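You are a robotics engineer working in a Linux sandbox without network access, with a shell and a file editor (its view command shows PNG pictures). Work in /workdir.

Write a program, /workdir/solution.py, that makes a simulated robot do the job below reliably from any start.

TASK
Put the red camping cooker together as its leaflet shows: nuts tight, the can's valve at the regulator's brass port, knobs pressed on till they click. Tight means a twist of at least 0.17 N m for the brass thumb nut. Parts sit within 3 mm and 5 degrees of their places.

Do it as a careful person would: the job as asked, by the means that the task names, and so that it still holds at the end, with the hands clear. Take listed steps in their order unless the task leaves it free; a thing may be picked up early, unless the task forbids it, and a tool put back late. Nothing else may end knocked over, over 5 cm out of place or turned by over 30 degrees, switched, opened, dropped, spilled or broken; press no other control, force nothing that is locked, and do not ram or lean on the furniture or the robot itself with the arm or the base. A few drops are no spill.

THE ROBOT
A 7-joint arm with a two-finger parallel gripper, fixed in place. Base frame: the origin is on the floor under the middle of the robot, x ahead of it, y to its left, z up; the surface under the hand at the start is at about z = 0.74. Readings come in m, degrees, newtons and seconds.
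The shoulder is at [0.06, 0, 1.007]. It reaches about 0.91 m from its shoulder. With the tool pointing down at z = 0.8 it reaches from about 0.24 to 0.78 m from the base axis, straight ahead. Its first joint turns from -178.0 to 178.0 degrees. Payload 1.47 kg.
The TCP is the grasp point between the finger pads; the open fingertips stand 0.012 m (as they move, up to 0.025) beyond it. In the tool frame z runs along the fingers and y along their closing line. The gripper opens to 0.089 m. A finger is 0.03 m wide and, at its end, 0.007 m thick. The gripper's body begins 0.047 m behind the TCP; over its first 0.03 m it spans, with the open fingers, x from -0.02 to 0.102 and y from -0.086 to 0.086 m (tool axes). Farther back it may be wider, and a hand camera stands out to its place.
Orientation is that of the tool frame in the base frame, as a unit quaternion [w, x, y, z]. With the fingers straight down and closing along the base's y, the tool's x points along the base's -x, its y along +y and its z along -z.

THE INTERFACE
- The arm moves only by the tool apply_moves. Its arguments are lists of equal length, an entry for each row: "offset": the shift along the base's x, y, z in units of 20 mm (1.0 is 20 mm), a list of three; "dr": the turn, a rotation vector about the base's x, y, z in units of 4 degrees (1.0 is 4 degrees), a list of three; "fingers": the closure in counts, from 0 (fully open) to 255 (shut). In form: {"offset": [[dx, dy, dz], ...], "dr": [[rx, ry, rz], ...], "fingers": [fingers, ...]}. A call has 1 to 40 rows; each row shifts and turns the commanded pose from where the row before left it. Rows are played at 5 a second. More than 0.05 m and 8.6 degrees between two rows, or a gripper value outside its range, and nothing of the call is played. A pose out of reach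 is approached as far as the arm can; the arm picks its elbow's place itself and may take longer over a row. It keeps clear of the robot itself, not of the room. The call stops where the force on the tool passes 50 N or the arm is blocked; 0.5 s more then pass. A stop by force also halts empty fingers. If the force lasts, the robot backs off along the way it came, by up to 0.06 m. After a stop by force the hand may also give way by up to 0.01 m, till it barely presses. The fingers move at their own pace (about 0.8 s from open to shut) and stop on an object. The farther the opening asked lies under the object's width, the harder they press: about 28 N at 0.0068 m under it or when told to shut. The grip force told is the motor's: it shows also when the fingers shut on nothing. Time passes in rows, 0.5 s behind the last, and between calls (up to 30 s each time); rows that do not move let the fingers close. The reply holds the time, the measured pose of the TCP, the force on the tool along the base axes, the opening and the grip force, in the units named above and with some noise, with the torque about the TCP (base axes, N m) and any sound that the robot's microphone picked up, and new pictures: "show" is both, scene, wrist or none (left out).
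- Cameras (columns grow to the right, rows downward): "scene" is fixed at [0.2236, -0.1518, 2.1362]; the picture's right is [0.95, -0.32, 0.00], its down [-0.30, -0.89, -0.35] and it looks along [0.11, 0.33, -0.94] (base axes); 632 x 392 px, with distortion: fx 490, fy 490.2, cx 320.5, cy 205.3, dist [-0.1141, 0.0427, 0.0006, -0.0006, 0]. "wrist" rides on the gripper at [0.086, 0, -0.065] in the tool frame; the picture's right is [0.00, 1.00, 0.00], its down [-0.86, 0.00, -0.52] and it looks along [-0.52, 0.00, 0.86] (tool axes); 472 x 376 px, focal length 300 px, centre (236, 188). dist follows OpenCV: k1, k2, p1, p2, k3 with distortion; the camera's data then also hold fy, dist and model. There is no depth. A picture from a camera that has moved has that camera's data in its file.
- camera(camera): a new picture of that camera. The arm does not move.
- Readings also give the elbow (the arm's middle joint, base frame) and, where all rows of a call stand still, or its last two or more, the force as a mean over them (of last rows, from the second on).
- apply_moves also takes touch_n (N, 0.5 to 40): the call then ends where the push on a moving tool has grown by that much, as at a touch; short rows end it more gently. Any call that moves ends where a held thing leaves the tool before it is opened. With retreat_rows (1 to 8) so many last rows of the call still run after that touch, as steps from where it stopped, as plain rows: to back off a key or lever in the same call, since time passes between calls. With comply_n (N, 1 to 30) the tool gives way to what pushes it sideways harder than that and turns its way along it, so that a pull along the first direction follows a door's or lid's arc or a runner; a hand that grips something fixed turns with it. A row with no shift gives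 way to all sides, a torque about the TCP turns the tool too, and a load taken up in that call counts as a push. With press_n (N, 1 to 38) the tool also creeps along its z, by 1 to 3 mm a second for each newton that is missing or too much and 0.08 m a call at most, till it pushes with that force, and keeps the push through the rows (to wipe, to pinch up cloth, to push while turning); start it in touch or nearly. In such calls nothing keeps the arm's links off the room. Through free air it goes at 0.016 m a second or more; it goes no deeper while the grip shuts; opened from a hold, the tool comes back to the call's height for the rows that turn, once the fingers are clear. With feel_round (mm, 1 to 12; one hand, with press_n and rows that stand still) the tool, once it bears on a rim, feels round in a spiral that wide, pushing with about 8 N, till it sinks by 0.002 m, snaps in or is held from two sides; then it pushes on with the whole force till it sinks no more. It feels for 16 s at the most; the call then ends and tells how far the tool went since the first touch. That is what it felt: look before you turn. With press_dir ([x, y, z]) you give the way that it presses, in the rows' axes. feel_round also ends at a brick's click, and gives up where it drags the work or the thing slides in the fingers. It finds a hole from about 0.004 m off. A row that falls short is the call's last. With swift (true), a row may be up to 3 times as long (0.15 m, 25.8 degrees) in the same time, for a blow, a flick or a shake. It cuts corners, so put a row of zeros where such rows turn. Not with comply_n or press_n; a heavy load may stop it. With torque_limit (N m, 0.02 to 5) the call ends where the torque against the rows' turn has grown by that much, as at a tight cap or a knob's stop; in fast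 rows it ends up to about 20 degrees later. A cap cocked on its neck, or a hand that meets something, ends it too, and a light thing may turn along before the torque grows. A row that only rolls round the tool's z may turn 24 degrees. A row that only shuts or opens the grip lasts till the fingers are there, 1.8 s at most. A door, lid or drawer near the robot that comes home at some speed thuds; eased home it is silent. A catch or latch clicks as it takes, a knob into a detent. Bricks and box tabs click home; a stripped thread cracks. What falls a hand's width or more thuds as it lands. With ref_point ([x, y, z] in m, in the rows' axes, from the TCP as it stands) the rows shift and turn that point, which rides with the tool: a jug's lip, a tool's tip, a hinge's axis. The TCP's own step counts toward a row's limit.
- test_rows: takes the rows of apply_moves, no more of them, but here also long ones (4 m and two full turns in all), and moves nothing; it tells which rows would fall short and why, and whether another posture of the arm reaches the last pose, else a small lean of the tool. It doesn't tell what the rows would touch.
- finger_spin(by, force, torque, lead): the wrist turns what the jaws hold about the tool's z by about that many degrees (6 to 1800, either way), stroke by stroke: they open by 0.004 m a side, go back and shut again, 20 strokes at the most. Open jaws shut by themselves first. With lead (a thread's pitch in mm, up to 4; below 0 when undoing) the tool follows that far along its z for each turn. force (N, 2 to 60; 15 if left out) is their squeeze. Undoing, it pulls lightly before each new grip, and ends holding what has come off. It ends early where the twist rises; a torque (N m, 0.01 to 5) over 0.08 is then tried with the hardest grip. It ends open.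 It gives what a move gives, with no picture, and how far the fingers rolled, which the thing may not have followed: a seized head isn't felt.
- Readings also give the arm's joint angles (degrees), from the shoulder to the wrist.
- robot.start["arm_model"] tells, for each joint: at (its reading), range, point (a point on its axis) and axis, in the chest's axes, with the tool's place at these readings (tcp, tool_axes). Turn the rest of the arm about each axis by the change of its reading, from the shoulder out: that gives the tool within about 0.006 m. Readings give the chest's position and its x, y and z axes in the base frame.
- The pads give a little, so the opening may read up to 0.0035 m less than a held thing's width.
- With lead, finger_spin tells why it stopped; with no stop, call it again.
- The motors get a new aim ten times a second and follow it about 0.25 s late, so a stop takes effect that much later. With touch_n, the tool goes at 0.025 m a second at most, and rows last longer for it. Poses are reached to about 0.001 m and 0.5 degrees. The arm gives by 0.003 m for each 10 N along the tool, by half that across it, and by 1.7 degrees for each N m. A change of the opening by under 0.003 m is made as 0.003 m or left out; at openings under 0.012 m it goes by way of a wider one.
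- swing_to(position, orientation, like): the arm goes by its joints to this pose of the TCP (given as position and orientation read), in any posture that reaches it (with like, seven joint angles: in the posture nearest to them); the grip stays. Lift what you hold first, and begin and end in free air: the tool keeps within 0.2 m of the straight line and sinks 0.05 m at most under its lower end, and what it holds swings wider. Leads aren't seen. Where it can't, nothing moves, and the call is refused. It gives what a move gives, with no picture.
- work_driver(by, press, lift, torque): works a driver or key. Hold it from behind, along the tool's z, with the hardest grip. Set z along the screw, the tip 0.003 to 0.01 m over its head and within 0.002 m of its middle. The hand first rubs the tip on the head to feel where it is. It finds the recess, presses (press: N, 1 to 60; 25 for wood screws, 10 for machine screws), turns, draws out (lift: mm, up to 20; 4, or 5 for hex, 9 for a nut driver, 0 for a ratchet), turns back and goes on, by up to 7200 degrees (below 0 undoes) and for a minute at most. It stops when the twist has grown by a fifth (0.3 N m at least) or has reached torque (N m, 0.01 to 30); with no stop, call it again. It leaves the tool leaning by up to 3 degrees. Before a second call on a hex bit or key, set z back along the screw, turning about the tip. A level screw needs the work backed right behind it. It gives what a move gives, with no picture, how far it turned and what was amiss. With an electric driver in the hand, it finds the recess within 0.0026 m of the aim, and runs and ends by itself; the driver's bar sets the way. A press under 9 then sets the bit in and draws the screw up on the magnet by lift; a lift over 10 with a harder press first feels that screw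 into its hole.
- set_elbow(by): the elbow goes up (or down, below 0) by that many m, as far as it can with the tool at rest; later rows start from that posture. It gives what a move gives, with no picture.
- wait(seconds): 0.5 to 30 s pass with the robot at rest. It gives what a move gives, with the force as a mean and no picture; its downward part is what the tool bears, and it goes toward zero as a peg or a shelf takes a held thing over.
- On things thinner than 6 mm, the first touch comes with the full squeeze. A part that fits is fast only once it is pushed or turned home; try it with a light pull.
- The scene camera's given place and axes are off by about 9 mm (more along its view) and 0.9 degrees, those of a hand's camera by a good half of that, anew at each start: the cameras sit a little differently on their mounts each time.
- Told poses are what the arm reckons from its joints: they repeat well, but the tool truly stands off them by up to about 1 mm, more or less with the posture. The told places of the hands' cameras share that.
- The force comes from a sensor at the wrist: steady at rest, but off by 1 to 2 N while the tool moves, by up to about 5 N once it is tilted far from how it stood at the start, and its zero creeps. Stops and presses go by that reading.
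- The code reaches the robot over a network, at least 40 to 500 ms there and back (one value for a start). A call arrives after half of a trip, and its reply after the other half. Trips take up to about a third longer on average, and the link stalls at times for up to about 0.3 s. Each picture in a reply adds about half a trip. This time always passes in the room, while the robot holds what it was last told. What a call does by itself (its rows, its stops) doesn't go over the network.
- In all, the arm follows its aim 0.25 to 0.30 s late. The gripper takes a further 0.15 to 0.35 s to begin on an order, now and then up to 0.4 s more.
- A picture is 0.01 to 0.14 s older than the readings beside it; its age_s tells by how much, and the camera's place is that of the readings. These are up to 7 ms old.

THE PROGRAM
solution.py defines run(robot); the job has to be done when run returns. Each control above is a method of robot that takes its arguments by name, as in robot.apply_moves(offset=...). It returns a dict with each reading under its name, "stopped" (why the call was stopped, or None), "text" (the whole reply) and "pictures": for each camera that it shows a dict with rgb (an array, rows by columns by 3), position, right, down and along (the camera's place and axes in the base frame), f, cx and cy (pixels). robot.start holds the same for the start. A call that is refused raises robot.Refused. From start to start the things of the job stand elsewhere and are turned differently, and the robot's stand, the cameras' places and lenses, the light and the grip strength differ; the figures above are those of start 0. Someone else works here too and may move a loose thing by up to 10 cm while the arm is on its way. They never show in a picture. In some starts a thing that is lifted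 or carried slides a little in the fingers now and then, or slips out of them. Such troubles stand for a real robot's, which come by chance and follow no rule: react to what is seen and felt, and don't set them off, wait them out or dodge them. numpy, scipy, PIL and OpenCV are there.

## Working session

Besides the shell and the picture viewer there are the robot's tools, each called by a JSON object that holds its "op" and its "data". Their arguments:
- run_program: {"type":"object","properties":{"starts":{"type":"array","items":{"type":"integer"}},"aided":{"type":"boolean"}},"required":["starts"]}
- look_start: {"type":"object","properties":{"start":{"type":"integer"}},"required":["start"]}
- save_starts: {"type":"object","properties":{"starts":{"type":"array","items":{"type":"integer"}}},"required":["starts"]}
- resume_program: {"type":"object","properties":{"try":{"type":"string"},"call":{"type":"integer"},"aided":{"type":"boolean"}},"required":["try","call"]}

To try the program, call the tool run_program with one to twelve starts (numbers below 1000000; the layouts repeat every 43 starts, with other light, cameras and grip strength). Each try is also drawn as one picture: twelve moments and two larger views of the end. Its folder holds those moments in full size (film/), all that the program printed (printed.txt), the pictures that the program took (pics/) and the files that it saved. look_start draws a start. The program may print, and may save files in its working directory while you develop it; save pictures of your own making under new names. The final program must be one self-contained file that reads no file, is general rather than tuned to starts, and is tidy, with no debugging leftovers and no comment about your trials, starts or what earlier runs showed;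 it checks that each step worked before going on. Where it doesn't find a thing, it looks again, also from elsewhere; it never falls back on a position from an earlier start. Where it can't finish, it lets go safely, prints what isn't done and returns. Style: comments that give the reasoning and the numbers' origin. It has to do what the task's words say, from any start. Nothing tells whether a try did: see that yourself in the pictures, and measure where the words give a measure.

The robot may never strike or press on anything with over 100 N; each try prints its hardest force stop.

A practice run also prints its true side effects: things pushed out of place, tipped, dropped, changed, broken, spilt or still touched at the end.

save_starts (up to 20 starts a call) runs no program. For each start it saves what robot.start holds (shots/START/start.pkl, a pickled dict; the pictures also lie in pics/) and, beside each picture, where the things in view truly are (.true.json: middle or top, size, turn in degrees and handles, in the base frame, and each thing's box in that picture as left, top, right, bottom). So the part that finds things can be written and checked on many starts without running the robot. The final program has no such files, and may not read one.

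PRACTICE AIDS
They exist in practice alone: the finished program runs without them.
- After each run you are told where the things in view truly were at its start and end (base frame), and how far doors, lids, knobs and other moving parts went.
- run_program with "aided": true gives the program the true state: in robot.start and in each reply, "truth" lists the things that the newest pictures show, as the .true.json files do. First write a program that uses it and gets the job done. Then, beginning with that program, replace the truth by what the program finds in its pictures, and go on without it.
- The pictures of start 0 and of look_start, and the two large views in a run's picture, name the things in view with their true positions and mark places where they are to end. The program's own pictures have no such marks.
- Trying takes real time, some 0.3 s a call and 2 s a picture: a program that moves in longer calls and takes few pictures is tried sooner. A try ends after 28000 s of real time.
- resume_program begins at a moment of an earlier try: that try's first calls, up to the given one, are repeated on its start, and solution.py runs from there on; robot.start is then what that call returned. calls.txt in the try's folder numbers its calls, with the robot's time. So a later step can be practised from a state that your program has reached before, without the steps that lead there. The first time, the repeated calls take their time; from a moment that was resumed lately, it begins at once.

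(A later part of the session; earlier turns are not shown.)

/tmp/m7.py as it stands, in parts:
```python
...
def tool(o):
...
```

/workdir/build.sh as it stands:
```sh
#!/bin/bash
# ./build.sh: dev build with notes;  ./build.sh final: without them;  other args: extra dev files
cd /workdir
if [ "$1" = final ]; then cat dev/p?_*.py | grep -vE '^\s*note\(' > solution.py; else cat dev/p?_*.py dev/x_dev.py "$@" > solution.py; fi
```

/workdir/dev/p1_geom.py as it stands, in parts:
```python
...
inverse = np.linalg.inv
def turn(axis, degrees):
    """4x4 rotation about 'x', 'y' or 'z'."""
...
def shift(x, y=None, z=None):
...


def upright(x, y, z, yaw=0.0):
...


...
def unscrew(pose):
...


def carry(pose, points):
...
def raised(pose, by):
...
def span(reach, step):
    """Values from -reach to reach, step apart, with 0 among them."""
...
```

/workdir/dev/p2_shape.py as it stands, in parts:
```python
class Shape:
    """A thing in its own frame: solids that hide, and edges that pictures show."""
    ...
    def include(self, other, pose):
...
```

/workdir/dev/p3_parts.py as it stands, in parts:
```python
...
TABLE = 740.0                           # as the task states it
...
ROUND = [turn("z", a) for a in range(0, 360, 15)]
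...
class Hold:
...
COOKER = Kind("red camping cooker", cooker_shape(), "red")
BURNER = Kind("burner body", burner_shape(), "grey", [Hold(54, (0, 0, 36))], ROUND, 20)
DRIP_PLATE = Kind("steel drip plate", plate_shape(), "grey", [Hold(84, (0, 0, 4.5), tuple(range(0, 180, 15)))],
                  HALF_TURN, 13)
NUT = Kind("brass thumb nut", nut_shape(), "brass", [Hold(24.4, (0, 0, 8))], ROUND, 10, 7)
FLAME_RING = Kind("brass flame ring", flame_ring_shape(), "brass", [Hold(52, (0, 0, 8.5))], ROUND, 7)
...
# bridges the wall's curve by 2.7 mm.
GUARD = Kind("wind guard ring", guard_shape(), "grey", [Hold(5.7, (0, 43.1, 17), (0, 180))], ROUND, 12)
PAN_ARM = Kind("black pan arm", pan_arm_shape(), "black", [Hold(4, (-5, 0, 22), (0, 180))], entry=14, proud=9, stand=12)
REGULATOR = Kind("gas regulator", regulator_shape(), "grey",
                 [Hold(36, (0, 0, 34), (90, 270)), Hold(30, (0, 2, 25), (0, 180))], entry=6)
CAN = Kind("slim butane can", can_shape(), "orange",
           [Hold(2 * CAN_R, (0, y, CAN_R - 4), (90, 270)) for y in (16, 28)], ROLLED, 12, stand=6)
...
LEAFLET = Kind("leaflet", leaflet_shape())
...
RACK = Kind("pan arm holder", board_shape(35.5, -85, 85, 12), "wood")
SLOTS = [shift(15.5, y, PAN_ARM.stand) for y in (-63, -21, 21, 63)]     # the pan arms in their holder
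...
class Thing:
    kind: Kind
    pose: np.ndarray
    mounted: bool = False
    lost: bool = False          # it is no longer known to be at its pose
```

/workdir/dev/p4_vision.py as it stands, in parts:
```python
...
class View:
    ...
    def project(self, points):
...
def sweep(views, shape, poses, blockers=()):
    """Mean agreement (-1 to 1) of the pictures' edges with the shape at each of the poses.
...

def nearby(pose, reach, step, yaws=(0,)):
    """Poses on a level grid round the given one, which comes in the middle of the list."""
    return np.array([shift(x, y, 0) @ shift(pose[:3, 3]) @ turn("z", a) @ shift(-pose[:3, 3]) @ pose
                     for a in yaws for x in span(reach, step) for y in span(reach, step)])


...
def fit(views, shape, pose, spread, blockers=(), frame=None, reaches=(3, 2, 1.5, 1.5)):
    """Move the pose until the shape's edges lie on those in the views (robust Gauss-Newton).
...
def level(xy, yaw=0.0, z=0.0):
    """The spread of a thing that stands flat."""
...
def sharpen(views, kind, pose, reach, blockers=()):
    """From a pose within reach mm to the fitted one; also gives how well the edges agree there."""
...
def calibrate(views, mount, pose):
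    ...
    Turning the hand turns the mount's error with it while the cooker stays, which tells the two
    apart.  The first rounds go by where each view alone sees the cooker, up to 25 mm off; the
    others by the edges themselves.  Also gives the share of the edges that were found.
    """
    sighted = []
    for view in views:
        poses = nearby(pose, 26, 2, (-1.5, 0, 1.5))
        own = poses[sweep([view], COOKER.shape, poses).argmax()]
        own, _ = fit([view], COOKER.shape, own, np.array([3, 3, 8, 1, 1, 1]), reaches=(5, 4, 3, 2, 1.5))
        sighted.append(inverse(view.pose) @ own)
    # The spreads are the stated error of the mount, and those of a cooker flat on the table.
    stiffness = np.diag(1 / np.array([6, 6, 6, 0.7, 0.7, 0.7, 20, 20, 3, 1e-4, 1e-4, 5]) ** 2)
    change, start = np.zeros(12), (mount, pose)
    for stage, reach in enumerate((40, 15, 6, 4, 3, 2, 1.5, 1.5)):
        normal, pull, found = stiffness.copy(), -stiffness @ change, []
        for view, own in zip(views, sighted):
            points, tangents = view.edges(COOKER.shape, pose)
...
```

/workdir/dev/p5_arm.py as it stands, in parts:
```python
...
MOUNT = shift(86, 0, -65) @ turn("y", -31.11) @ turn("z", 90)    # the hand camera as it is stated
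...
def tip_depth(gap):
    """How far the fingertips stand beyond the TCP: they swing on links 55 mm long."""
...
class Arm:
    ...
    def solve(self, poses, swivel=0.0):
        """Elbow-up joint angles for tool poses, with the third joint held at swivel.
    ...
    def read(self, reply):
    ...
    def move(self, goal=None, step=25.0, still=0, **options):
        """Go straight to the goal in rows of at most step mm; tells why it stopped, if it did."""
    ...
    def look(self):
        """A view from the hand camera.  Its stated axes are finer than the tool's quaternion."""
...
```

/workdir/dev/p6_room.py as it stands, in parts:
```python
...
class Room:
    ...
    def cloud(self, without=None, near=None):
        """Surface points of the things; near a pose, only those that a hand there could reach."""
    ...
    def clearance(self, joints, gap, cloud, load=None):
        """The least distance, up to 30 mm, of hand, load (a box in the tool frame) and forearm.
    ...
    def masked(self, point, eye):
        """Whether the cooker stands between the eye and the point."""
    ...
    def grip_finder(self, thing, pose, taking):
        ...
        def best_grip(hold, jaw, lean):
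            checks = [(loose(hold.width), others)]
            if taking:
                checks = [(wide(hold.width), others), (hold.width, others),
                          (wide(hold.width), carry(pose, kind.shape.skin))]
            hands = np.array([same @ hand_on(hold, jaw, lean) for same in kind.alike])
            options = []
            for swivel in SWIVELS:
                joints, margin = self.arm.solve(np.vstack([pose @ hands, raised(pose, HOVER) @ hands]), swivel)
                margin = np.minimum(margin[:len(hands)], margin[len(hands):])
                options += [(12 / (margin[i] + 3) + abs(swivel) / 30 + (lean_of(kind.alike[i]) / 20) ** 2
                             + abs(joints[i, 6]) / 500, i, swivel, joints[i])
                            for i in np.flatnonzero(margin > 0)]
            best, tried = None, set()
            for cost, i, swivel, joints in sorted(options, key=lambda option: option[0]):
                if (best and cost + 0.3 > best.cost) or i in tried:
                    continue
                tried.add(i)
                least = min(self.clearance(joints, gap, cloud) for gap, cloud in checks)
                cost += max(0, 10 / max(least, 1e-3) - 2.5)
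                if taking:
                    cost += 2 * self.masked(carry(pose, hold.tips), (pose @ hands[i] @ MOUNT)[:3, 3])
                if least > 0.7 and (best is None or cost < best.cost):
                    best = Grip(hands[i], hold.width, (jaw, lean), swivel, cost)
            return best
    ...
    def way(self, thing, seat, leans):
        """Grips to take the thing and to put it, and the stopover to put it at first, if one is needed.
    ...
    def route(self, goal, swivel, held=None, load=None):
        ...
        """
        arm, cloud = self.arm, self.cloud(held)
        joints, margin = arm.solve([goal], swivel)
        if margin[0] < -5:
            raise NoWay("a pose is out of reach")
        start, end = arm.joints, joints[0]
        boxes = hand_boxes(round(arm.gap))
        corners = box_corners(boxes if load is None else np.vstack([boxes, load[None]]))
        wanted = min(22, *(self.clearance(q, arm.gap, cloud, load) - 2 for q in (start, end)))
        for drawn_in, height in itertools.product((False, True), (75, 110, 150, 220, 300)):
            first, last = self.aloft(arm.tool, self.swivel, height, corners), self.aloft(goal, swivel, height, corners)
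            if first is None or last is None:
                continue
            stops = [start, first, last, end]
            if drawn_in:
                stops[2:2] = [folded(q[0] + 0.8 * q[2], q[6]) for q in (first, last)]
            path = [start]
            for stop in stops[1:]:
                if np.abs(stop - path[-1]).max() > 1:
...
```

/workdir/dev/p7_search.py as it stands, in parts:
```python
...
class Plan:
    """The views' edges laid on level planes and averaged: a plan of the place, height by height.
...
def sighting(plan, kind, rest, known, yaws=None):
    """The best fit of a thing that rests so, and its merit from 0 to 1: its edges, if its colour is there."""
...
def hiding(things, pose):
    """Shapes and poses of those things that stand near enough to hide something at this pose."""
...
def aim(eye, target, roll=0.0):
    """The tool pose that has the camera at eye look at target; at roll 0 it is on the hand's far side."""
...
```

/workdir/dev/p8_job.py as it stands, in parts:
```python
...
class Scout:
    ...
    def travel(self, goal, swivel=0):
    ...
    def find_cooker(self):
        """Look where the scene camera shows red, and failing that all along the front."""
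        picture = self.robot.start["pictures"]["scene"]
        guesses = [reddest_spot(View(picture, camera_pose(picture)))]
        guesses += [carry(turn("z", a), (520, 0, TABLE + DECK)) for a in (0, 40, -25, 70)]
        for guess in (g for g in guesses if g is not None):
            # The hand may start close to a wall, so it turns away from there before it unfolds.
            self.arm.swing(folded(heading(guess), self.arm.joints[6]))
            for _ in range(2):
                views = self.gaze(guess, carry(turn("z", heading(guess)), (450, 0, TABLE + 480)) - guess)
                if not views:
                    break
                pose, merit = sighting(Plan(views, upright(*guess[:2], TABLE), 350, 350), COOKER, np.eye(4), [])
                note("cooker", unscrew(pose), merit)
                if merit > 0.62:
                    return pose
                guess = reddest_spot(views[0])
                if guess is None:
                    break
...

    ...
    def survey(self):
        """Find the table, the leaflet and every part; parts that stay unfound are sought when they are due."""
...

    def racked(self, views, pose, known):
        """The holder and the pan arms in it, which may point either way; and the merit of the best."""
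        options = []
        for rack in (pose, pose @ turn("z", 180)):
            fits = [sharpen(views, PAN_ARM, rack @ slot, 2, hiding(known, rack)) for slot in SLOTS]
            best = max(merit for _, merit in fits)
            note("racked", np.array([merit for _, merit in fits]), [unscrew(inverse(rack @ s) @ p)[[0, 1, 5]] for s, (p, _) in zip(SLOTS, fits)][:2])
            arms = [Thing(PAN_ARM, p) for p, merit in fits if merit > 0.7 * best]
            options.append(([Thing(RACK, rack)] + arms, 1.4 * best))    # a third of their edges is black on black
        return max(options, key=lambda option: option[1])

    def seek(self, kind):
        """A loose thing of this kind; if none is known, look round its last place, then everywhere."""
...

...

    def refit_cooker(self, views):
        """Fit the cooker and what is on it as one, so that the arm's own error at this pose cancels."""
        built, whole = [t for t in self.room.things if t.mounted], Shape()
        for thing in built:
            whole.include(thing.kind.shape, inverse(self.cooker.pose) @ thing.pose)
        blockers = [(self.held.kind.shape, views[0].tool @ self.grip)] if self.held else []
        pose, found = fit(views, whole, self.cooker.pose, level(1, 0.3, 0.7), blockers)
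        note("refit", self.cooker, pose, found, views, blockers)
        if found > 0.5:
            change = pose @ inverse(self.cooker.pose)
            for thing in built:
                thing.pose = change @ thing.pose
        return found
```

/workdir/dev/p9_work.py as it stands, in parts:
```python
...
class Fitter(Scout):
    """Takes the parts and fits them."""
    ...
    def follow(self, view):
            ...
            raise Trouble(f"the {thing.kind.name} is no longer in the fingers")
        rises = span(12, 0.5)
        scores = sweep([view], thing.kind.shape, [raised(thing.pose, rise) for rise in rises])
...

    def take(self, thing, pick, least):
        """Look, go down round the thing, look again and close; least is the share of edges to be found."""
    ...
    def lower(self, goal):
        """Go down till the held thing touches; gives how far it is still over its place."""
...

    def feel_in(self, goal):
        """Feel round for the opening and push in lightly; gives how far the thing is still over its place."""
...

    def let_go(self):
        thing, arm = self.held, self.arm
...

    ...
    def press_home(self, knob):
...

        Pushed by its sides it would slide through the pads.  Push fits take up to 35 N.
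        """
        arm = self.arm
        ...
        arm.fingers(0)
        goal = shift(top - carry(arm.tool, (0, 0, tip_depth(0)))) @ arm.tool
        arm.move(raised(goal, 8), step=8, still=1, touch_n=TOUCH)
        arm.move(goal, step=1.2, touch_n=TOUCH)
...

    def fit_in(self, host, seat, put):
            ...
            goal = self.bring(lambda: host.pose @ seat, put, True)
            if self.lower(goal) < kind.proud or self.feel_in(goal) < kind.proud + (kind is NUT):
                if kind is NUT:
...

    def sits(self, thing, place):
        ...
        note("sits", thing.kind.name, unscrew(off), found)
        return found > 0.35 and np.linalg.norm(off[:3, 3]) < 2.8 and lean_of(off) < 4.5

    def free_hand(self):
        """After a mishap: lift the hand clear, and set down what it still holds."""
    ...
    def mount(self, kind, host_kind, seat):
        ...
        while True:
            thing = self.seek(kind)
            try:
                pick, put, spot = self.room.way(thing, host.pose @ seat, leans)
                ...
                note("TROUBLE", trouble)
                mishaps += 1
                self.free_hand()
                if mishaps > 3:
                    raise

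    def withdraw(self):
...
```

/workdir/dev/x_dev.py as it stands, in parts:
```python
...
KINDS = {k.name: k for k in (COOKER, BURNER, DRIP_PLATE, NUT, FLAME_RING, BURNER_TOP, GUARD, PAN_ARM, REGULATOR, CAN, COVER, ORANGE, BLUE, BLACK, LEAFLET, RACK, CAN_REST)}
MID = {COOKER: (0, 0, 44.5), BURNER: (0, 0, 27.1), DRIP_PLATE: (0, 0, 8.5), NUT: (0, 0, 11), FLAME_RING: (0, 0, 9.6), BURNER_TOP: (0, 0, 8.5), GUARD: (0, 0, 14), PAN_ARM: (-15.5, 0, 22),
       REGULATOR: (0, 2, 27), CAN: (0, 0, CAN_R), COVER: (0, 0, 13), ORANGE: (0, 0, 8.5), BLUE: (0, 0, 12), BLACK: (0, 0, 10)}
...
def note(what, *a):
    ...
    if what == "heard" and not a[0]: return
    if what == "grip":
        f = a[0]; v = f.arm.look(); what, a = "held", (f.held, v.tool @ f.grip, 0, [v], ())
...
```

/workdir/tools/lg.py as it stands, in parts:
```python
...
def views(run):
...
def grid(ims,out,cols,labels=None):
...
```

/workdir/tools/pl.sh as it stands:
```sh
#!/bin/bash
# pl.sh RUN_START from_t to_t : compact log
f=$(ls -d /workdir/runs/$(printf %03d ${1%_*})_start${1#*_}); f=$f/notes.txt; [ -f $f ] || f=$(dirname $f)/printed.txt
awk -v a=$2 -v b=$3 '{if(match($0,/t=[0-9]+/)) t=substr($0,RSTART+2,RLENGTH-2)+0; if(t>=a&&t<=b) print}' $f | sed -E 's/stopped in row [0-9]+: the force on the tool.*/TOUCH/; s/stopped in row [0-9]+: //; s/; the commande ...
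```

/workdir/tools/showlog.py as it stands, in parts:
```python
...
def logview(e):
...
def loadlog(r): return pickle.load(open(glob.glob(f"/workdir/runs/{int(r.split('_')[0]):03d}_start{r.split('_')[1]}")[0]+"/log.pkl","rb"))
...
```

```bash
cd /workdir && cat > tools/sub.py <<'E'
def sub(p,a,b):
    p='/workdir/dev/'+p;s=open(p).read();assert s.count(a)==1,(p,a,s.count(a));open(p,'w').write(s.replace(a,b))
def between(p,a,b,new):
    "replace from a up to (not including) b"
    p='/workdir/dev/'+p;s=open(p).read();assert s.count(a)==1,(p,a,s.count(a));i=s.index(a);j=s.index(b,i+1) if b else len(s);open(p,'w').write(s[:i]+new+s[j:])
E
python - <<'E'
exec(open('/workdir/tools/sub.py').read())
sub('p8_job.py','''                pose, merit = sighting(Plan(views, upright(*guess[:2], TABLE), 350, 350), COOKER, np.eye(4), [])
''','''                # Till it is calibrated, the camera may be 15 mm nearer or farther than is stated.
                plan = Plan(views, upright(*guess[:2], TABLE), 350, 350)
                pose, merit = max((sighting(plan, COOKER, shift(0, 0, z), []) for z in span(16, 8)), key=lambda f: f[1])
''')
sub('p8_job.py','''                if merit > 0.62:
                    return pose''','''                if merit > 0.58:
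                    return raised(pose, TABLE - pose[2, 3])''')
sub('p4_vision.py','np.array([3, 3, 8, 1, 1, 1]), reaches=(5, 4, 3, 2, 1.5))','np.array([3, 3, 8, 1, 1, 1]), reaches=(8, 6, 5, 4, 3, 2, 1.5))')
sub('p4_vision.py','''def nearby(pose''','''def best_of(views, shape, poses, blockers=()):
    """The middle one of the poses, unless another agrees clearly better with the views."""
    scores = sweep(views, shape, poses, blockers)
    scores[len(poses) // 2] += 0.1
    return poses[scores.argmax()]


def nearby(pose''')
between('p8_job.py','''    def refit_cooker(self''',None,'''    def refit_cooker(self, views):
        """Fit the cooker and what is on it as one, so that the arm's own error at this pose cancels.

        One close view tells its turn less well than that is known already.  But it is light, and
        pushing a part in may have shifted and turned it.
        """
        built, whole = [t for t in self.room.things if t.mounted], Shape()
        for thing in built:
            whole.include(thing.kind.shape, inverse(self.cooker.pose) @ thing.pose)
        blockers = [(self.held.kind.shape, views[0].tool @ self.grip)] if self.held else []
        pose, found = fit(views, whole, self.cooker.pose, level(1, 0.3 * (len(views) > 1), 0.7), blockers)
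        shifted = best_of(views, whole, nearby(pose, 8, 1, span(2, 0.5)), blockers)
        if not np.allclose(shifted, pose):
            note("SHIFTED", unscrew(inverse(pose) @ shifted), found)
            pose, found = fit(views, whole, shifted, level(1, 0.5, 0.7), blockers)
        note("refit", self.cooker, pose, found, views, blockers)
        if found > 0.3:
            change = pose @ inverse(self.cooker.pose)
            for thing in built:
                thing.pose = change @ thing.pose
        return found
''')
between('p8_job.py','''    def racked(self''','''    def seek(''','''    def racked(self, views, pose, known):
        """The holder, which may point either way, with the pan arms still due; and the merit of the best."""
        options, due = [], len(SLOTS) - sum(t.kind is PAN_ARM for t in known)
        for rack in (pose, pose @ turn("z", 180)):
            fits = [sharpen(views, PAN_ARM, rack @ slot, 2, hiding(known, rack)) for slot in SLOTS]
            merits = np.array([merit for _, merit in fits])
            note("racked", merits)
            arms = [Thing(PAN_ARM, fits[i][0]) for i in sorted(np.argsort(-merits)[:due])]
            options.append(([Thing(RACK, rack)] + arms, 1.4 * merits.max()))    # a third of their edges is black on black
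        return max(options, key=lambda option: option[1])

''')
sub('p6_room.py','''        wanted = min(22, *(self.clearance(q, arm.gap, cloud, load) - 2 for q in (start, end)))
        for drawn_in, height in itertools.product((False, True), (75, 110, 150, 220, 300)):
''','''        ample = min(22, *(self.clearance(q, arm.gap, cloud, load) - 2 for q in (start, end)))
        for wanted, drawn_in, height in itertools.product((ample, min(ample, 5)), (False, True), (75, 110, 150, 220, 300)):
''')
sub('p6_room.py','''                    cost += 2 * self.masked(carry(pose, hold.tips), (pose @ hands[i] @ MOUNT)[:3, 3])
''','''                    cost += 2 * self.masked(carry(pose, hold.tips), (pose @ hands[i] @ MOUNT)[:3, 3])
                cost += 3 * sum(np.allclose(hands[i], hand) for hand in thing.failed)
''')
sub('p3_parts.py','''    lost: bool = False          # it is no longer known to be at its pose
''','''    lost: bool = False          # it is no longer known to be at its pose
    failed: list = field(default_factory=list)      # poses of the hand on it that led to trouble
''')
between('p9_work.py','''        rises = span(12, 0.5)''','''    def take(''','''        if thing.kind is not PAN_ARM:
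            pose = best_of([view], thing.kind.shape, [raised(thing.pose, rise) for rise in span(14, 0.5)])
            note("held", thing, pose, sweep([view], thing.kind.shape, [pose])[0], [view], ())
            self.grip = inverse(view.tool) @ pose
        note("arm in hand", self, view)

''')
between('p9_work.py','''    def feel_in(self''','''    def let_go(''','''    def push(self, goal, **feeling):
        """Push the held thing down lightly; gives how far it is still over its place."""
        self.arm.move(still=4, press_n=10, press_dir=[0, 0, -1], **feeling)
        note("felt" if feeling else "pushed", self.arm.tool[:3, 3] - goal[:3, 3], self.arm.force, self.arm.reply["stopped"])
        return self.arm.tool[2, 3] - goal[2, 3]

''')
sub('p9_work.py','''            if self.lower(goal) < kind.proud or self.feel_in(goal) < kind.proud + (kind is NUT):''','''            # A snug part only needs a push; feeling round with it would drag the cooker along.
            if min_of_tries((self.lower, self.push, partial(self.push, feel_round=3))):''')
sub('p9_work.py','''if min_of_tries((self.lower, self.push, partial(self.push, feel_round=3))):''','''if any(way(goal) < kind.proud for way in (self.lower, self.push, partial(self.push, feel_round=3))):''')
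sub('p3_parts.py','ROUND, 10, 7)','ROUND, 10, 7.5)')
sub('p9_work.py','''        Pushed by its sides it would slide through the pads.  Push fits take up to 35 N.
''','''        Pushed by its sides it would slide through the pads.  Push fits take up to 35 N.  Of
        leaning fingers the low corner goes on its middle, or they would cock it on its stem.
''')
sub('p9_work.py','''        goal = shift(top - carry(arm.tool, (0, 0, tip_depth(0)))) @ arm.tool
''','''        corner = np.clip(-160 * arm.tool[2, 0], -14, 14)
        goal = shift(top - carry(arm.tool, (corner, 0, tip_depth(0)))) @ arm.tool
''')
sub('p9_work.py','''            thing = self.seek(kind)
            try:''','''            thing, pick = self.seek(kind), None
            try:''')
sub('p9_work.py','''                mishaps += 1
                self.free_hand()''','''                mishaps += 1
                if pick:
                    thing.failed += [pick.hand, put.hand]
                self.free_hand()''')
sub('p9_work.py','return found > 0.35 and','return found > 0.5 and')
sub('x_dev.py','''    if what == "grip":''','''    if what == "arm in hand":
        f, v = a
        if f.held.kind is not PAN_ARM: return
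        what, a = "held", (f.held, v.tool @ f.grip, 0, [v], ())
    if what == "grip":''')
E
./build.sh && python -c "import solution"; grep -E "held (wind|steel)" runs/019_start{9,18,22}/notes.txt | cut -c1-170 | tail; tools/pl.sh 19_12 173 215 | cut -c1-120
```

```text
runs/019_start9/notes.txt:  [13] t=149 held steel drip plate d=[ 0.3  0.   0.   0.  -0.4 -0. ] f=0.00 gap=83.2 T[ 1.  -0.4 -0.3] tilt0/0 yaw0
runs/019_start9/notes.txt:  [14] t=158 held steel drip plate d=[ 0.  0.  0. -0.  0. -0.] f=0.56 gap=83.2 T[-0.3 -0.5 -1.4] tilt0/0 yaw0 0.00 0.56
runs/019_start9/notes.txt:  [16] t=160 held steel drip plate d=[ 0.  0.  0. -0.  0.  0.] f=0.58 gap=83.2 T[ 0.1 -0.6 -0.4] tilt0/0 yaw0 0.00 0.58
runs/019_start9/notes.txt:  [63] t=685 held wind guard ring d=[0.1 0.3 0.  0.  0.  0. ] f=0.00 gap=5.1 T[ 0.2  2.  -0.9] tilt1/0
runs/019_start18/notes.txt:  [13] t=136 held steel drip plate d=[-0.5  0.2  0.   0.2  0.  -0.1] f=0.00 gap=83.3 T[ 1.1 -0.3  0.2] tilt0/0 yaw0
runs/019_start22/notes.txt:  [13] t=130 held steel drip plate d=[-0.1  0.  -0.  -0.1 -0.   0. ] f=0.00 gap=83.2 T[-0.2  0.4 -0. ] tilt0/0 yaw-1
runs/019_start22/notes.txt:  [14] t=136 held steel drip plate d=[ 0.  0.  0.  0. -0.  0.] f=0.58 gap=83.2 T[-0.4  0.5 -0.7] tilt0/0 yaw0 0.00 0.58
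runs/019_start22/notes.txt:  [16] t=138 held steel drip plate d=[ 0.  0.  0. -0. -0. -0.] f=0.56 gap=83.2 T[-0.2  0.8 -0.3] tilt0/0 yaw0 0.00 0.56
runs/019_start22/notes.txt:  [63] t=642 held wind guard ring d=[ 0.3  0.2  0.1 -0.1  0.1 -0.2] f=0.00 gap=4.8 T[1.8 3.8 2.2] tilt2/0
 [18] t=173 refit red camping cooker d=[ 0.1 0. -0.3 0. 0. -0.1] f=0.66 gap=88.8 T[-0.2 -0.1 -0.8] tilt0/0 yaw-0
 [19] t=173 refit steel drip plate d=[ 0.8 0.4 0.5 -0.2 0. -0.2] f=0.80 gap=88.8 T[-0.2 0.3 -1.4] tilt0/0 yaw-0
 t=173 sits steel drip plate [-0.4 0.8 0.5 0. -0.2 -0.2] 0.80
 t=173 way brass thumb nut (0, 0) 1.14 0.24 False
 [20] t=180 refit brass thumb nut d=[-0.7 -0.5 -0.3 0. 0. 0. ] f=0.67 gap=37.6 T[0.4 0.3 0.3] tilt0/0
 [21] t=186 refit brass thumb nut d=[ 0.1 0. 0. 0. 0. 0. ] f=0.08 gap=37.6 T[-53.6 40.3 0.3] tilt0/0
 t=186 TROUBLE the brass thumb nut has moved away
 found brass thumb nut [288.7 -60.6 740. ] m=0.86 T[ 0.3 -0.4 0. ] tilt0/0
 t=207 way brass thumb nut (0, 0) 2.11 0.24 False
```

```bash
cd /workdir && cat > /tmp/g.py <<'E'
exec(open('/workdir/tools/showlog.py').read().split("if __name__")[0])
for r in ('19_2','19_3','19_12','18_2','18_3','18_9'):
  L=loadlog(r);out={}
  for i,e in enumerate(L):
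    if e['what']!='held': continue
    k=KINDS[e['name']];c=[t for t in e['truth'] if t['name']==e['name']]
    if not c or k is PAN_ARM or (r<'19' and k is not GUARD): continue
    tc=min((1000*np.array(t['centre']) for t in c),key=lambda x:np.linalg.norm(x-e['tool'][:3,3]))
    v=logview(e);R=e['tool'][:3,:3].T
    pads=v.tool@shift(0,0,tip_depth(v.gap)-8)
    sp=np.array([.3,.3,.5,1.5,1.5,4]) if k is GUARD else np.array([.4,.2,.4,0,1,0.3])
    q,f=fit([v],k.shape,e['pose'],sp,frame=pads,reaches=(6,4,3,2,1.5) if k is GUARD else (3,2,1.5,1.5))
    d=unscrew(inverse(pads)@q@inverse(e['pose'])@pads)
    if k is GUARD: print(r,i,R@(tc-carry(e['pose'],MID[k])),'->',R@(tc-carry(q,MID[k])),d,round(f,2),c[0]['tilt'])
    else: out.setdefault(k.name.split()[-1],[]).append(np.abs(d).max())
  print({k:round(max(v),1) for k,v in out.items()})
E
python /tmp/g.py | sed -E 's/ +/ /g; s/np.float64//g'
```

```text
19_2 63 [ 1.1 -0. 0.5] -> [ 1.7 -0.3 0.4] [-0. 0.2 0.1 0. 0.1 -0.8] 0.74 0
19_2 64 [-0.3 0.2 0.2] -> [ 0.3 -0. 0.2] [-0. 0.2 0.2 0.1 0.1 -0.8] 0.8 0
19_2 66 [0.2 0.5 0.9] -> [0.8 0.4 0.8] [-0. 0.2 0.2 0.1 0.1 -0.9] 0.8 0
{'body': (0.2), 'plate': (0.2), 'nut': (1.8), 'ring': (0.1), 'top': (0.2), 'regulator': (0.4), 'can': (0.3), 'cover': (0.3), 'button': (0.2), 'knob': (0.5)}
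19_3 63 [ 0.5 -0.8 0.4] -> [ 0.9 -0.9 0.7] [-0. 0.1 -0.2 -0.1 0.1 0.5] 0.82 0
19_3 64 [ 0.1 -0.4 0.4] -> [ 0.5 -0.7 0.6] [-0. 0.2 -0.1 -0.2 0.1 0.5] 0.71 0
19_3 66 [-0.4 -0.6 0.2] -> [-0. -0.8 0.5] [-0. 0.2 -0.2 -0.1 0.1 0.5] 0.74 0
{'body': (0.2), 'plate': (0.4), 'nut': (1.6), 'ring': (0.4), 'top': (0.3), 'regulator': (0.2), 'can': (0.4), 'cover': (0.2), 'knob': (0.4)}
19_12 71 [-0. 0.4 0.6] -> [0.1 0.1 0.5] [-0. 0.3 0. 0.1 0.1 0.2] 0.81 0
19_12 72 [ 0.6 -0.3 0.5] -> [ 0.6 -0.6 0.5] [-0. 0.3 0. -0.1 0.1 0.1] 0.77 0
19_12 74 [ 0.9 -0.3 1. ] -> [ 1. -0.6 1.1] [-0. 0.3 -0.1 0.1 -0. 0.1] 0.68 0
{'body': (0.4), 'plate': (0.4), 'nut': (2.0), 'ring': (0.3), 'top': (0.3), 'regulator': (0.7), 'can': (0.3), 'cover': (0.3), 'knob': (0.2)}
18_2 63 [ 0.1 -0.1 -0.2] -> [ 0.1 -0. -0.1] [ 0. -0.1 -0.3 0.2 -0.1 -0. ] 0.84 0
18_2 64 [ 0.7 -0.1 -0.3] -> [ 0.6 -0.1 -0.3] [ 0. -0. -0.1 0.1 0.1 -0.1] 0.8 0
18_2 66 [ 1. -0.2 -0.2] -> [ 1. -0.1 -0.1] [ 0. -0. -0.2 0.1 0.1 -0.1] 0.82 1
{}
18_3 63 [ 0.2 -0.6 2.5] -> [ 0.5 -0.9 1.9] [-0. 0.3 0.7 -0.1 0.2 0.4] 0.7 0
18_3 64 [-0.6 0.4 2.4] -> [-0.5 0.2 2. ] [-0. 0.2 0.4 -0. 0.2 0.2] 0.65 0
18_3 66 [ 0.3 -0.1 2.7] -> [ 0.4 -0.3 2.3] [-0. 0.2 0.4 0. 0.2 0.2] 0.7 0
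{}
18_9 64 [ 1.7 -1.3 1.2] -> [ 1.9 -1. 0.9] [ 0. -0.2 0.6 0.4 0.1 -0.3] 0.8 1
18_9 65 [ 1. -0.3 0.2] -> [ 1.2 -0.1 -0.1] [ 0. -0.2 0.6 0.3 0.1 -0.3] 0.85 1
18_9 67 [1.1 0. 0.2] -> [ 1.3 0.2 -0. ] [ 0. -0.1 0.5 0.3 0.1 -0.2] 0.81 0
{}
```

```bash
cd /workdir && cat > /tmp/g.py <<'E'
exec(open('/workdir/tools/showlog.py').read().split("if __name__")[0])
ims=[];lab=[]
for r in ('19_2','19_3','19_12','18_9','18_3'):
  L=loadlog(r)
  for i,e in enumerate(L):
    if e['what']=='refit' and e['name']==REGULATOR.name:
        eye=carry(inverse(e['pose']),e['cam'][:3,3]);d=eye-(0,17,34)
        if d[1]/np.linalg.norm(d)>0.25: 
            v=logview(e);c=v.project(carry(e['pose'],(0,10,36)));ims.append(cv2.resize(cv2.getRectSubPix(e['rgb'],(130,130),tuple(map(float,c))),(300,300),interpolation=cv2.INTER_CUBIC));lab.append(f"{r} {i}")
  e=[e for e in L if e['what']=='refit' and e['name']==CAN.name][-1]
  v=logview(e);c=v.project(carry(e['pose'],(0,-66,25)));ims.append(cv2.resize(cv2.getRectSubPix(e['rgb'],(110,110),tuple(map(float,c))),(300,300),interpolation=cv2.INTER_CUBIC));lab.append(f"{r} can")
  T={t['name']:t for t in e['truth']};ck=T[COOKER.name];cp=upright(*(1000*np.array(ck['centre'][:2])),TABLE,ck['yaw'])
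  print(r,[(n,carry(inverse(cp),1000*np.array(T[n]['centre'])),T[n].get('size')) for n in (CAN.name,REGULATOR.name) if n in T])
print(len(ims));grid(ims[:10],'/workdir/v/a.png',5,lab[:10])
E
python /tmp/g.py; ls runs/005_start45/pics | head -30 | tr '\n' ' '
```

```text
19_2 [('slim butane can', array([99.4, 34.7, 46. ]), [0.05, 0.05, 0.137]), ('gas regulator', array([ 98.9, -49.3,  39. ]), [0.036, 0.03, 0.054])]
19_3 [('slim butane can', array([98.4, 35.7, 46. ]), [0.05, 0.05, 0.137]), ('gas regulator', array([ 98.9, -50.3,  39. ]), [0.036, 0.03, 0.054])]
19_12 [('slim butane can', array([98.2, 37.2, 46. ]), [0.05, 0.05, 0.137]), ('gas regulator', array([ 99.6, -47.9,  39. ]), [0.036, 0.03, 0.054])]
18_9 [('slim butane can', array([98.3, 38.7, 46. ]), [0.05, 0.05, 0.137]), ('gas regulator', array([ 99.5, -47.7,  39. ]), [0.036, 0.03, 0.054])]
18_3 [('slim butane can', array([99.3, 38.7, 46. ]), [0.05, 0.05, 0.137]), ('gas regulator', array([ 98.9, -48.3,  39. ]), [0.036, 0.03, 0.054])]
17
000_scene.json 000_scene.png 000_wrist.json 000_wrist.png 002_wrist.json 002_wrist.png 003_wrist.json 003_wrist.png 005_wrist.json 005_wrist.png 006_wrist.json 006_wrist.png 007_wrist.json 007_wrist.png 009_wrist.json 009_wrist.png 010_wrist.json 010_wrist.png 011_wrist.json 011_wrist.png 013_wrist.json 013_wrist.png 014_wrist.json 014_wrist.png 015_wrist.json 015_wrist.png 017_wrist.json 017_wrist.png 018_wrist.json 018_wrist.png 
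```

View /workdir/v/a.png

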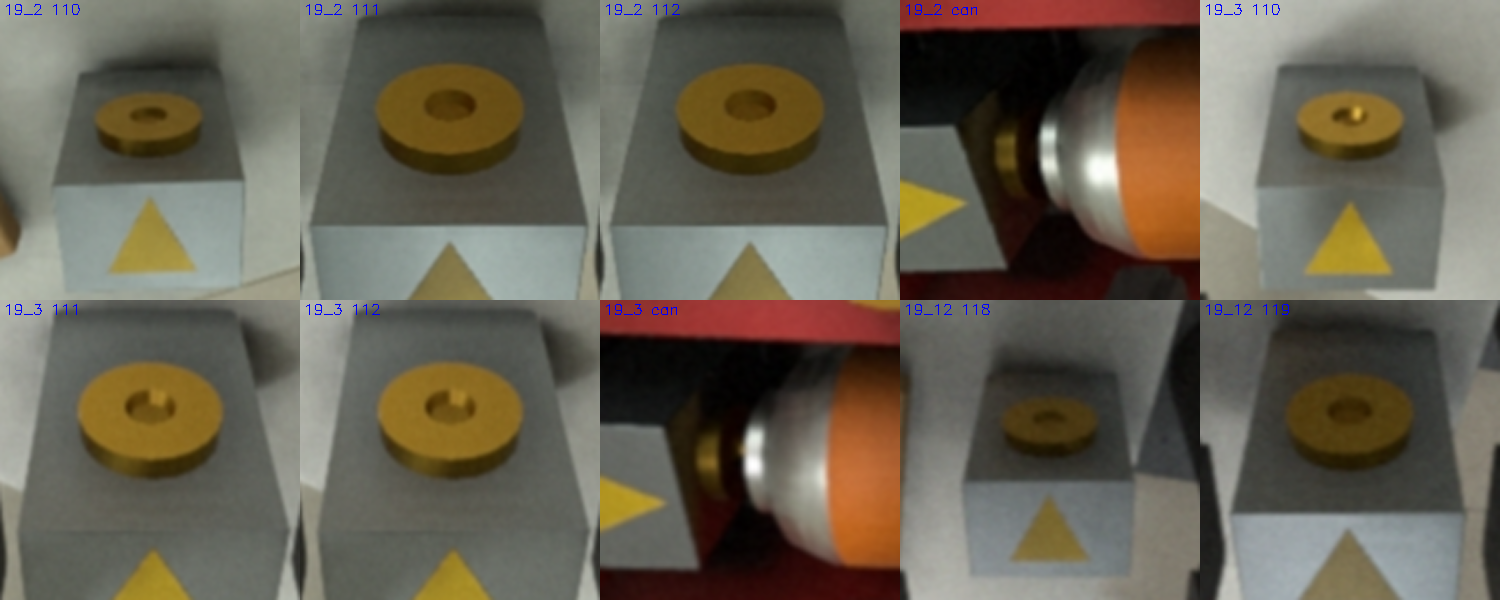

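```bash
cd /workdir && python - <<'E'
import cv2,glob,sys
sys.path.insert(0,'tools')
from lg import grid
f=sorted(glob.glob('runs/005_start45/pics/*wrist.png'))[1:]
print(len(f))
grid([cv2.resize(cv2.imread(x)[...,::-1],(236,188)) for x in f],'v/a.png',6,[x[-13:-10] for x in f])
E
```

```text
13
```

View /workdir/v/a.png

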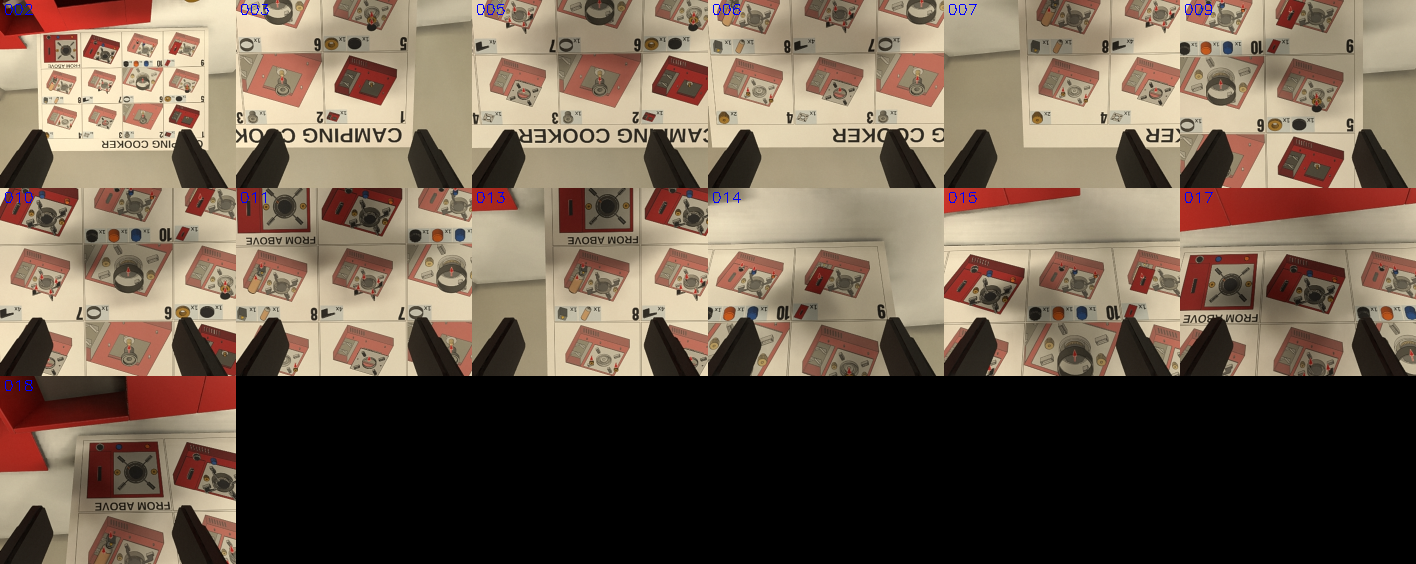

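```bash
cd /workdir && python - <<'E'
import cv2,glob,sys,numpy as np
def c(n,x0,y0,x1,y1,s): return cv2.resize(cv2.imread(f'runs/005_start45/pics/{n}_wrist.png')[y0:y1,x0:x1][::-1,::-1],None,fx=s,fy=s,interpolation=cv2.INTER_CUBIC)
a=c('013',150,115,320,265,4);b=c('014',170,130,310,240,4);d=c('018',165,140,340,275,4)
H=600
cv2.imwrite('v/a.png',np.hstack([np.pad(x,((0,H-x.shape[0]),(0,0),(0,0))) for x in (a,d)]))
E
```

```text
(no output)
```

View /workdir/v/a.png

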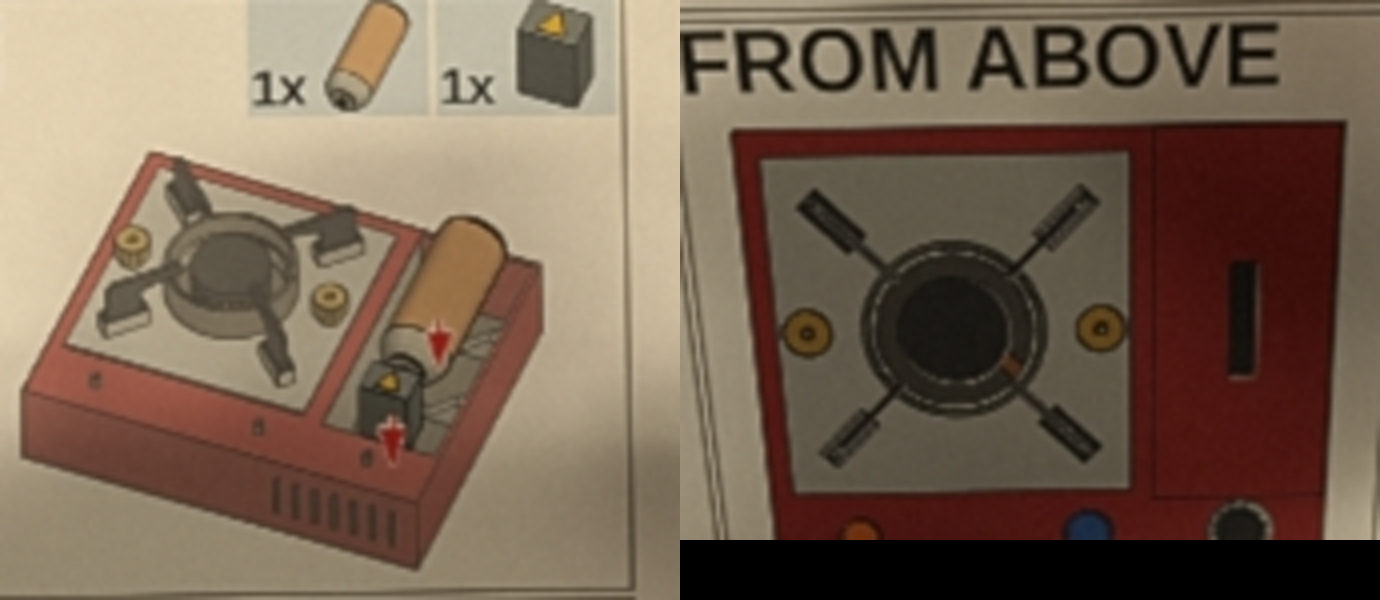

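```bash
cd /workdir && python - <<'E'
import cv2,glob,sys,numpy as np
def c(n,x0,y0,x1,y1,s): return cv2.resize(cv2.imread(f'runs/005_start45/pics/{n}_wrist.png')[y0:y1,x0:x1][::-1,::-1],None,fx=s,fy=s,interpolation=cv2.INTER_CUBIC)
b=c('014',185,130,305,230,6)
exec(open('/workdir/tools/showlog.py').read().split("if __name__")[0])
L=loadlog('19_2');e=[e for e in L if e['what']=='refit' and e['name']==REGULATOR.name][-1]
g=(255*(e['rgb'][...,::-1]/255.)**0.6).astype('u1');g=cv2.resize(g,None,fx=600/376,fy=600/376,interpolation=cv2.INTER_CUBIC)
cv2.imwrite('v/a.png',np.hstack([b,g[:600]]))
E
```

```text
(no output)
```

View /workdir/v/a.png

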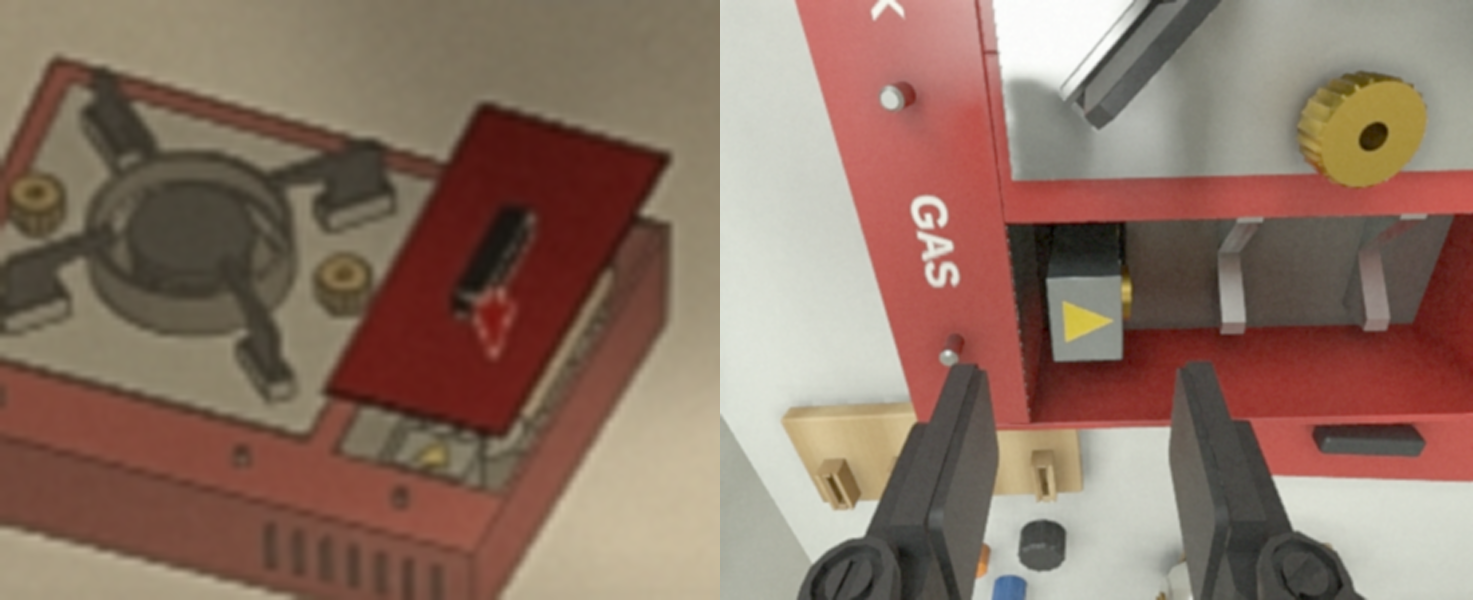

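```bash
cd /workdir && python - <<'E'
exec(open('/workdir/tools/sub.py').read())
sub('p9_work.py','''            note("held", thing, pose, sweep''','''            if thing.kind is GUARD:                 # its curved wall twists it between flat pads
                pads = view.tool @ shift(0, 0, tip_depth(self.width))
                pose, _ = fit([view], GUARD.shape, pose, np.array([0.5, 0.5, 1, 3, 3, 3]), (), pads, (8, 6, 4, 3, 2, 1.5))
            note("held", thing, pose, sweep''')
sub('p3_parts.py','(0, 180))], ROUND, 12)','(0, 180))], ROUND, 12, 5)')
sub('p3_parts.py','[Hold(54, (0, 0, 36))], ROUND, 20)','[Hold(54, (0, 0, 36))], ROUND, 20, 5)')
sub('p3_parts.py','HALF_TURN, 13)','HALF_TURN, 13, 4)')
E
cat > dev/x_a5.py <<'E'

def run(robot):
    f = Fitter(robot); note("job", f); f.survey()
    lf = next(t for t in f.room.things if t.kind is LEAFLET); B = lf.pose @ shift(0, 0, 9) @ turn("x", 60)
    for (x, y), d in (((155, 130), 170), ((160, 128), 145), ((152, 126), 143), ((156, 134), 144)):
        tg = carry(B, (x, y, 0)); eye = carry(B, (x, y + 25, d))
        goals = [aim(eye, tg, r) for r in (0, 180)]
        q, m = f.arm.solve(goals); cl = [f.room.clearance(j, f.arm.gap, f.room.cloud()) for j in q]; note("try", m, cl)
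        for g, mm, c in zip(goals, m, cl):
            if mm > 0 and c > 8: f.travel(g); f.arm.look(); break
    f.withdraw()
E
./build.sh dev/x_a5.py
```

```text
(no output)
```

{"op": "run_program", "data": {"starts": [2], "aided": true}}

```text
start 2: the program ran to its end; ended at 85 s after 49 calls; force stops 0; side effects: none; picture: runs/020_start2/film.png
truly, at the start (base frame, m): red camping cooker middle [0.514, -0.08, 0.784], turned -92.0 degrees; burner body middle [0.499, 0.151, 0.767], turned -80.0 degrees; brass flame ring middle [0.62, 0.151, 0.749], turned -116.0 degrees; black burner top middle [0.296, 0.028, 0.748], turned -81.0 degrees; steel drip plate middle [0.35, 0.24, 0.748], turned -93.0 degrees; wind guard ring middle [0.575, 0.29, 0.754], turned 119.0 degrees; black pan arm middle [0.301, -0.308, 0.774], turned -90.0 degrees; black pan arm middle [0.343, -0.308, 0.774], turned -90.0 degrees; black pan arm middle [0.385, -0.307, 0.774], turned -90.0 degrees; black pan arm middle [0.427, -0.307, 0.774], turned -90.0 degrees; gas regulator middle [0.301, -0.396, 0.767], turned -111.0 degrees; slim butane can middle [0.563, -0.454, 0.771], turned -101.0 degrees; red bay cover middle [0.618, -0.3, 0.753], turned -96.0 degrees; brass thumb nut middle [0.322, -0.084, 0.751], turned 5.0 degrees; brass thumb nut middle [0.306, -0.135, 0.751], turned 73.0 degrees; black gas knob middle [0.417, -0.407, 0.75], turned -88.0 degrees
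truly, at the end (base frame, m): red camping cooker middle [0.514, -0.08, 0.784], turned -92.0 degrees; burner body middle [0.499, 0.151, 0.767], turned -80.0 degrees; brass flame ring middle [0.62, 0.151, 0.749], turned -116.0 degrees; black burner top middle [0.296, 0.028, 0.748], turned -81.0 degrees; steel drip plate middle [0.35, 0.24, 0.748], turned -93.0 degrees; black pan arm middle [0.301, -0.308, 0.774], turned -90.0 degrees; black pan arm middle [0.343, -0.308, 0.774], turned -90.0 degrees; black pan arm middle [0.385, -0.307, 0.774], turned -90.0 degrees; black pan arm middle [0.427, -0.307, 0.774], turned -90.0 degrees; gas regulator middle [0.301, -0.396, 0.767], turned -111.0 degrees; slim butane can middle [0.563, -0.454, 0.771], turned -101.0 degrees; red bay cover middle [0.618, -0.3, 0.753], turned -96.0 degrees; brass thumb nut middle [0.322, -0.084, 0.751], turned 5.0 degrees; brass thumb nut middle [0.306, -0.135, 0.751], turned 73.0 degrees; black gas knob middle [0.417, -0.407, 0.75], turned -88.0 degrees; orange spark button middle [0.365, -0.423, 0.748], turned -105.0 degrees
```

```bash
cd /workdir && grep try runs/020_start2/notes.txt; f=$(ls runs/020_start2/pics/*wrist.png | tail -1); echo $f; python - $f <<'E'
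import cv2,sys
im=cv2.imread(sys.argv[1]);cv2.imwrite('v/a.png',cv2.resize(im,None,fx=3,fy=3,interpolation=cv2.INTER_CUBIC)[200:950,300:1150])
E
```

```text
  t=57 try [ 8.4 -2.2] [np.float64(-80.04148269109807), np.float64(30.0)]
  t=57 try [11.5 -3. ] [np.float64(-81.79747154527765), np.float64(13.453227721786675)]
  t=57 try [11.3 -3.7] [np.float64(-84.42854762096842), np.float64(12.286321238359164)]
  t=57 try [12.4 -3.7] [np.float64(-77.08886290880552), np.float64(12.955899631386124)]
runs/020_start2/pics/055_wrist.png
```

View /workdir/v/a.png

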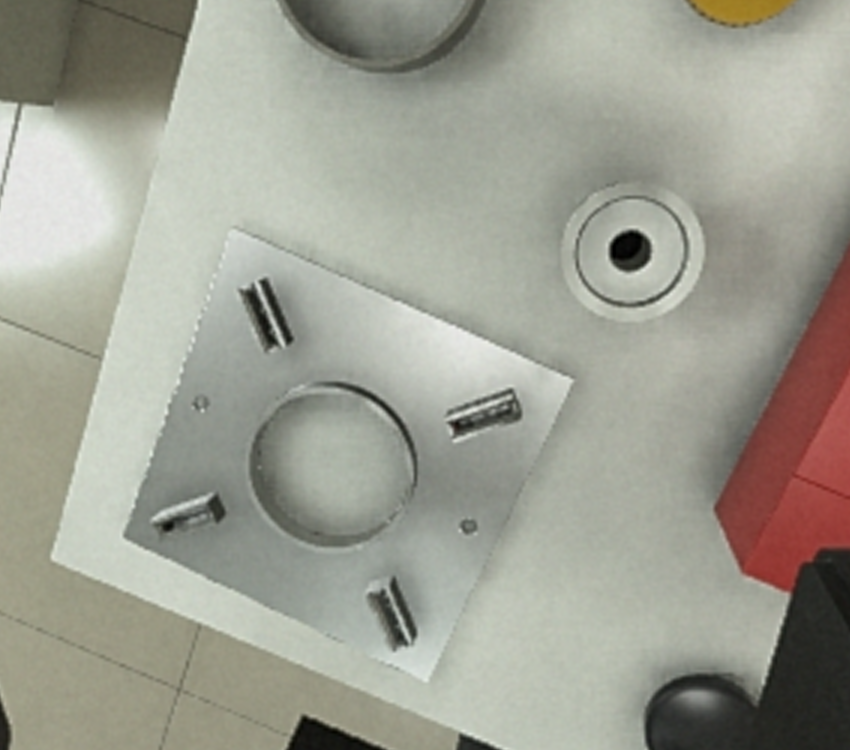

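```bash
cd /workdir && sed -i 's/for r in (0, 180)/for r in (180, 165, -165, 150, -150)/' dev/x_a5.py && ./build.sh dev/x_a5.py
```

```text
(no output)
```

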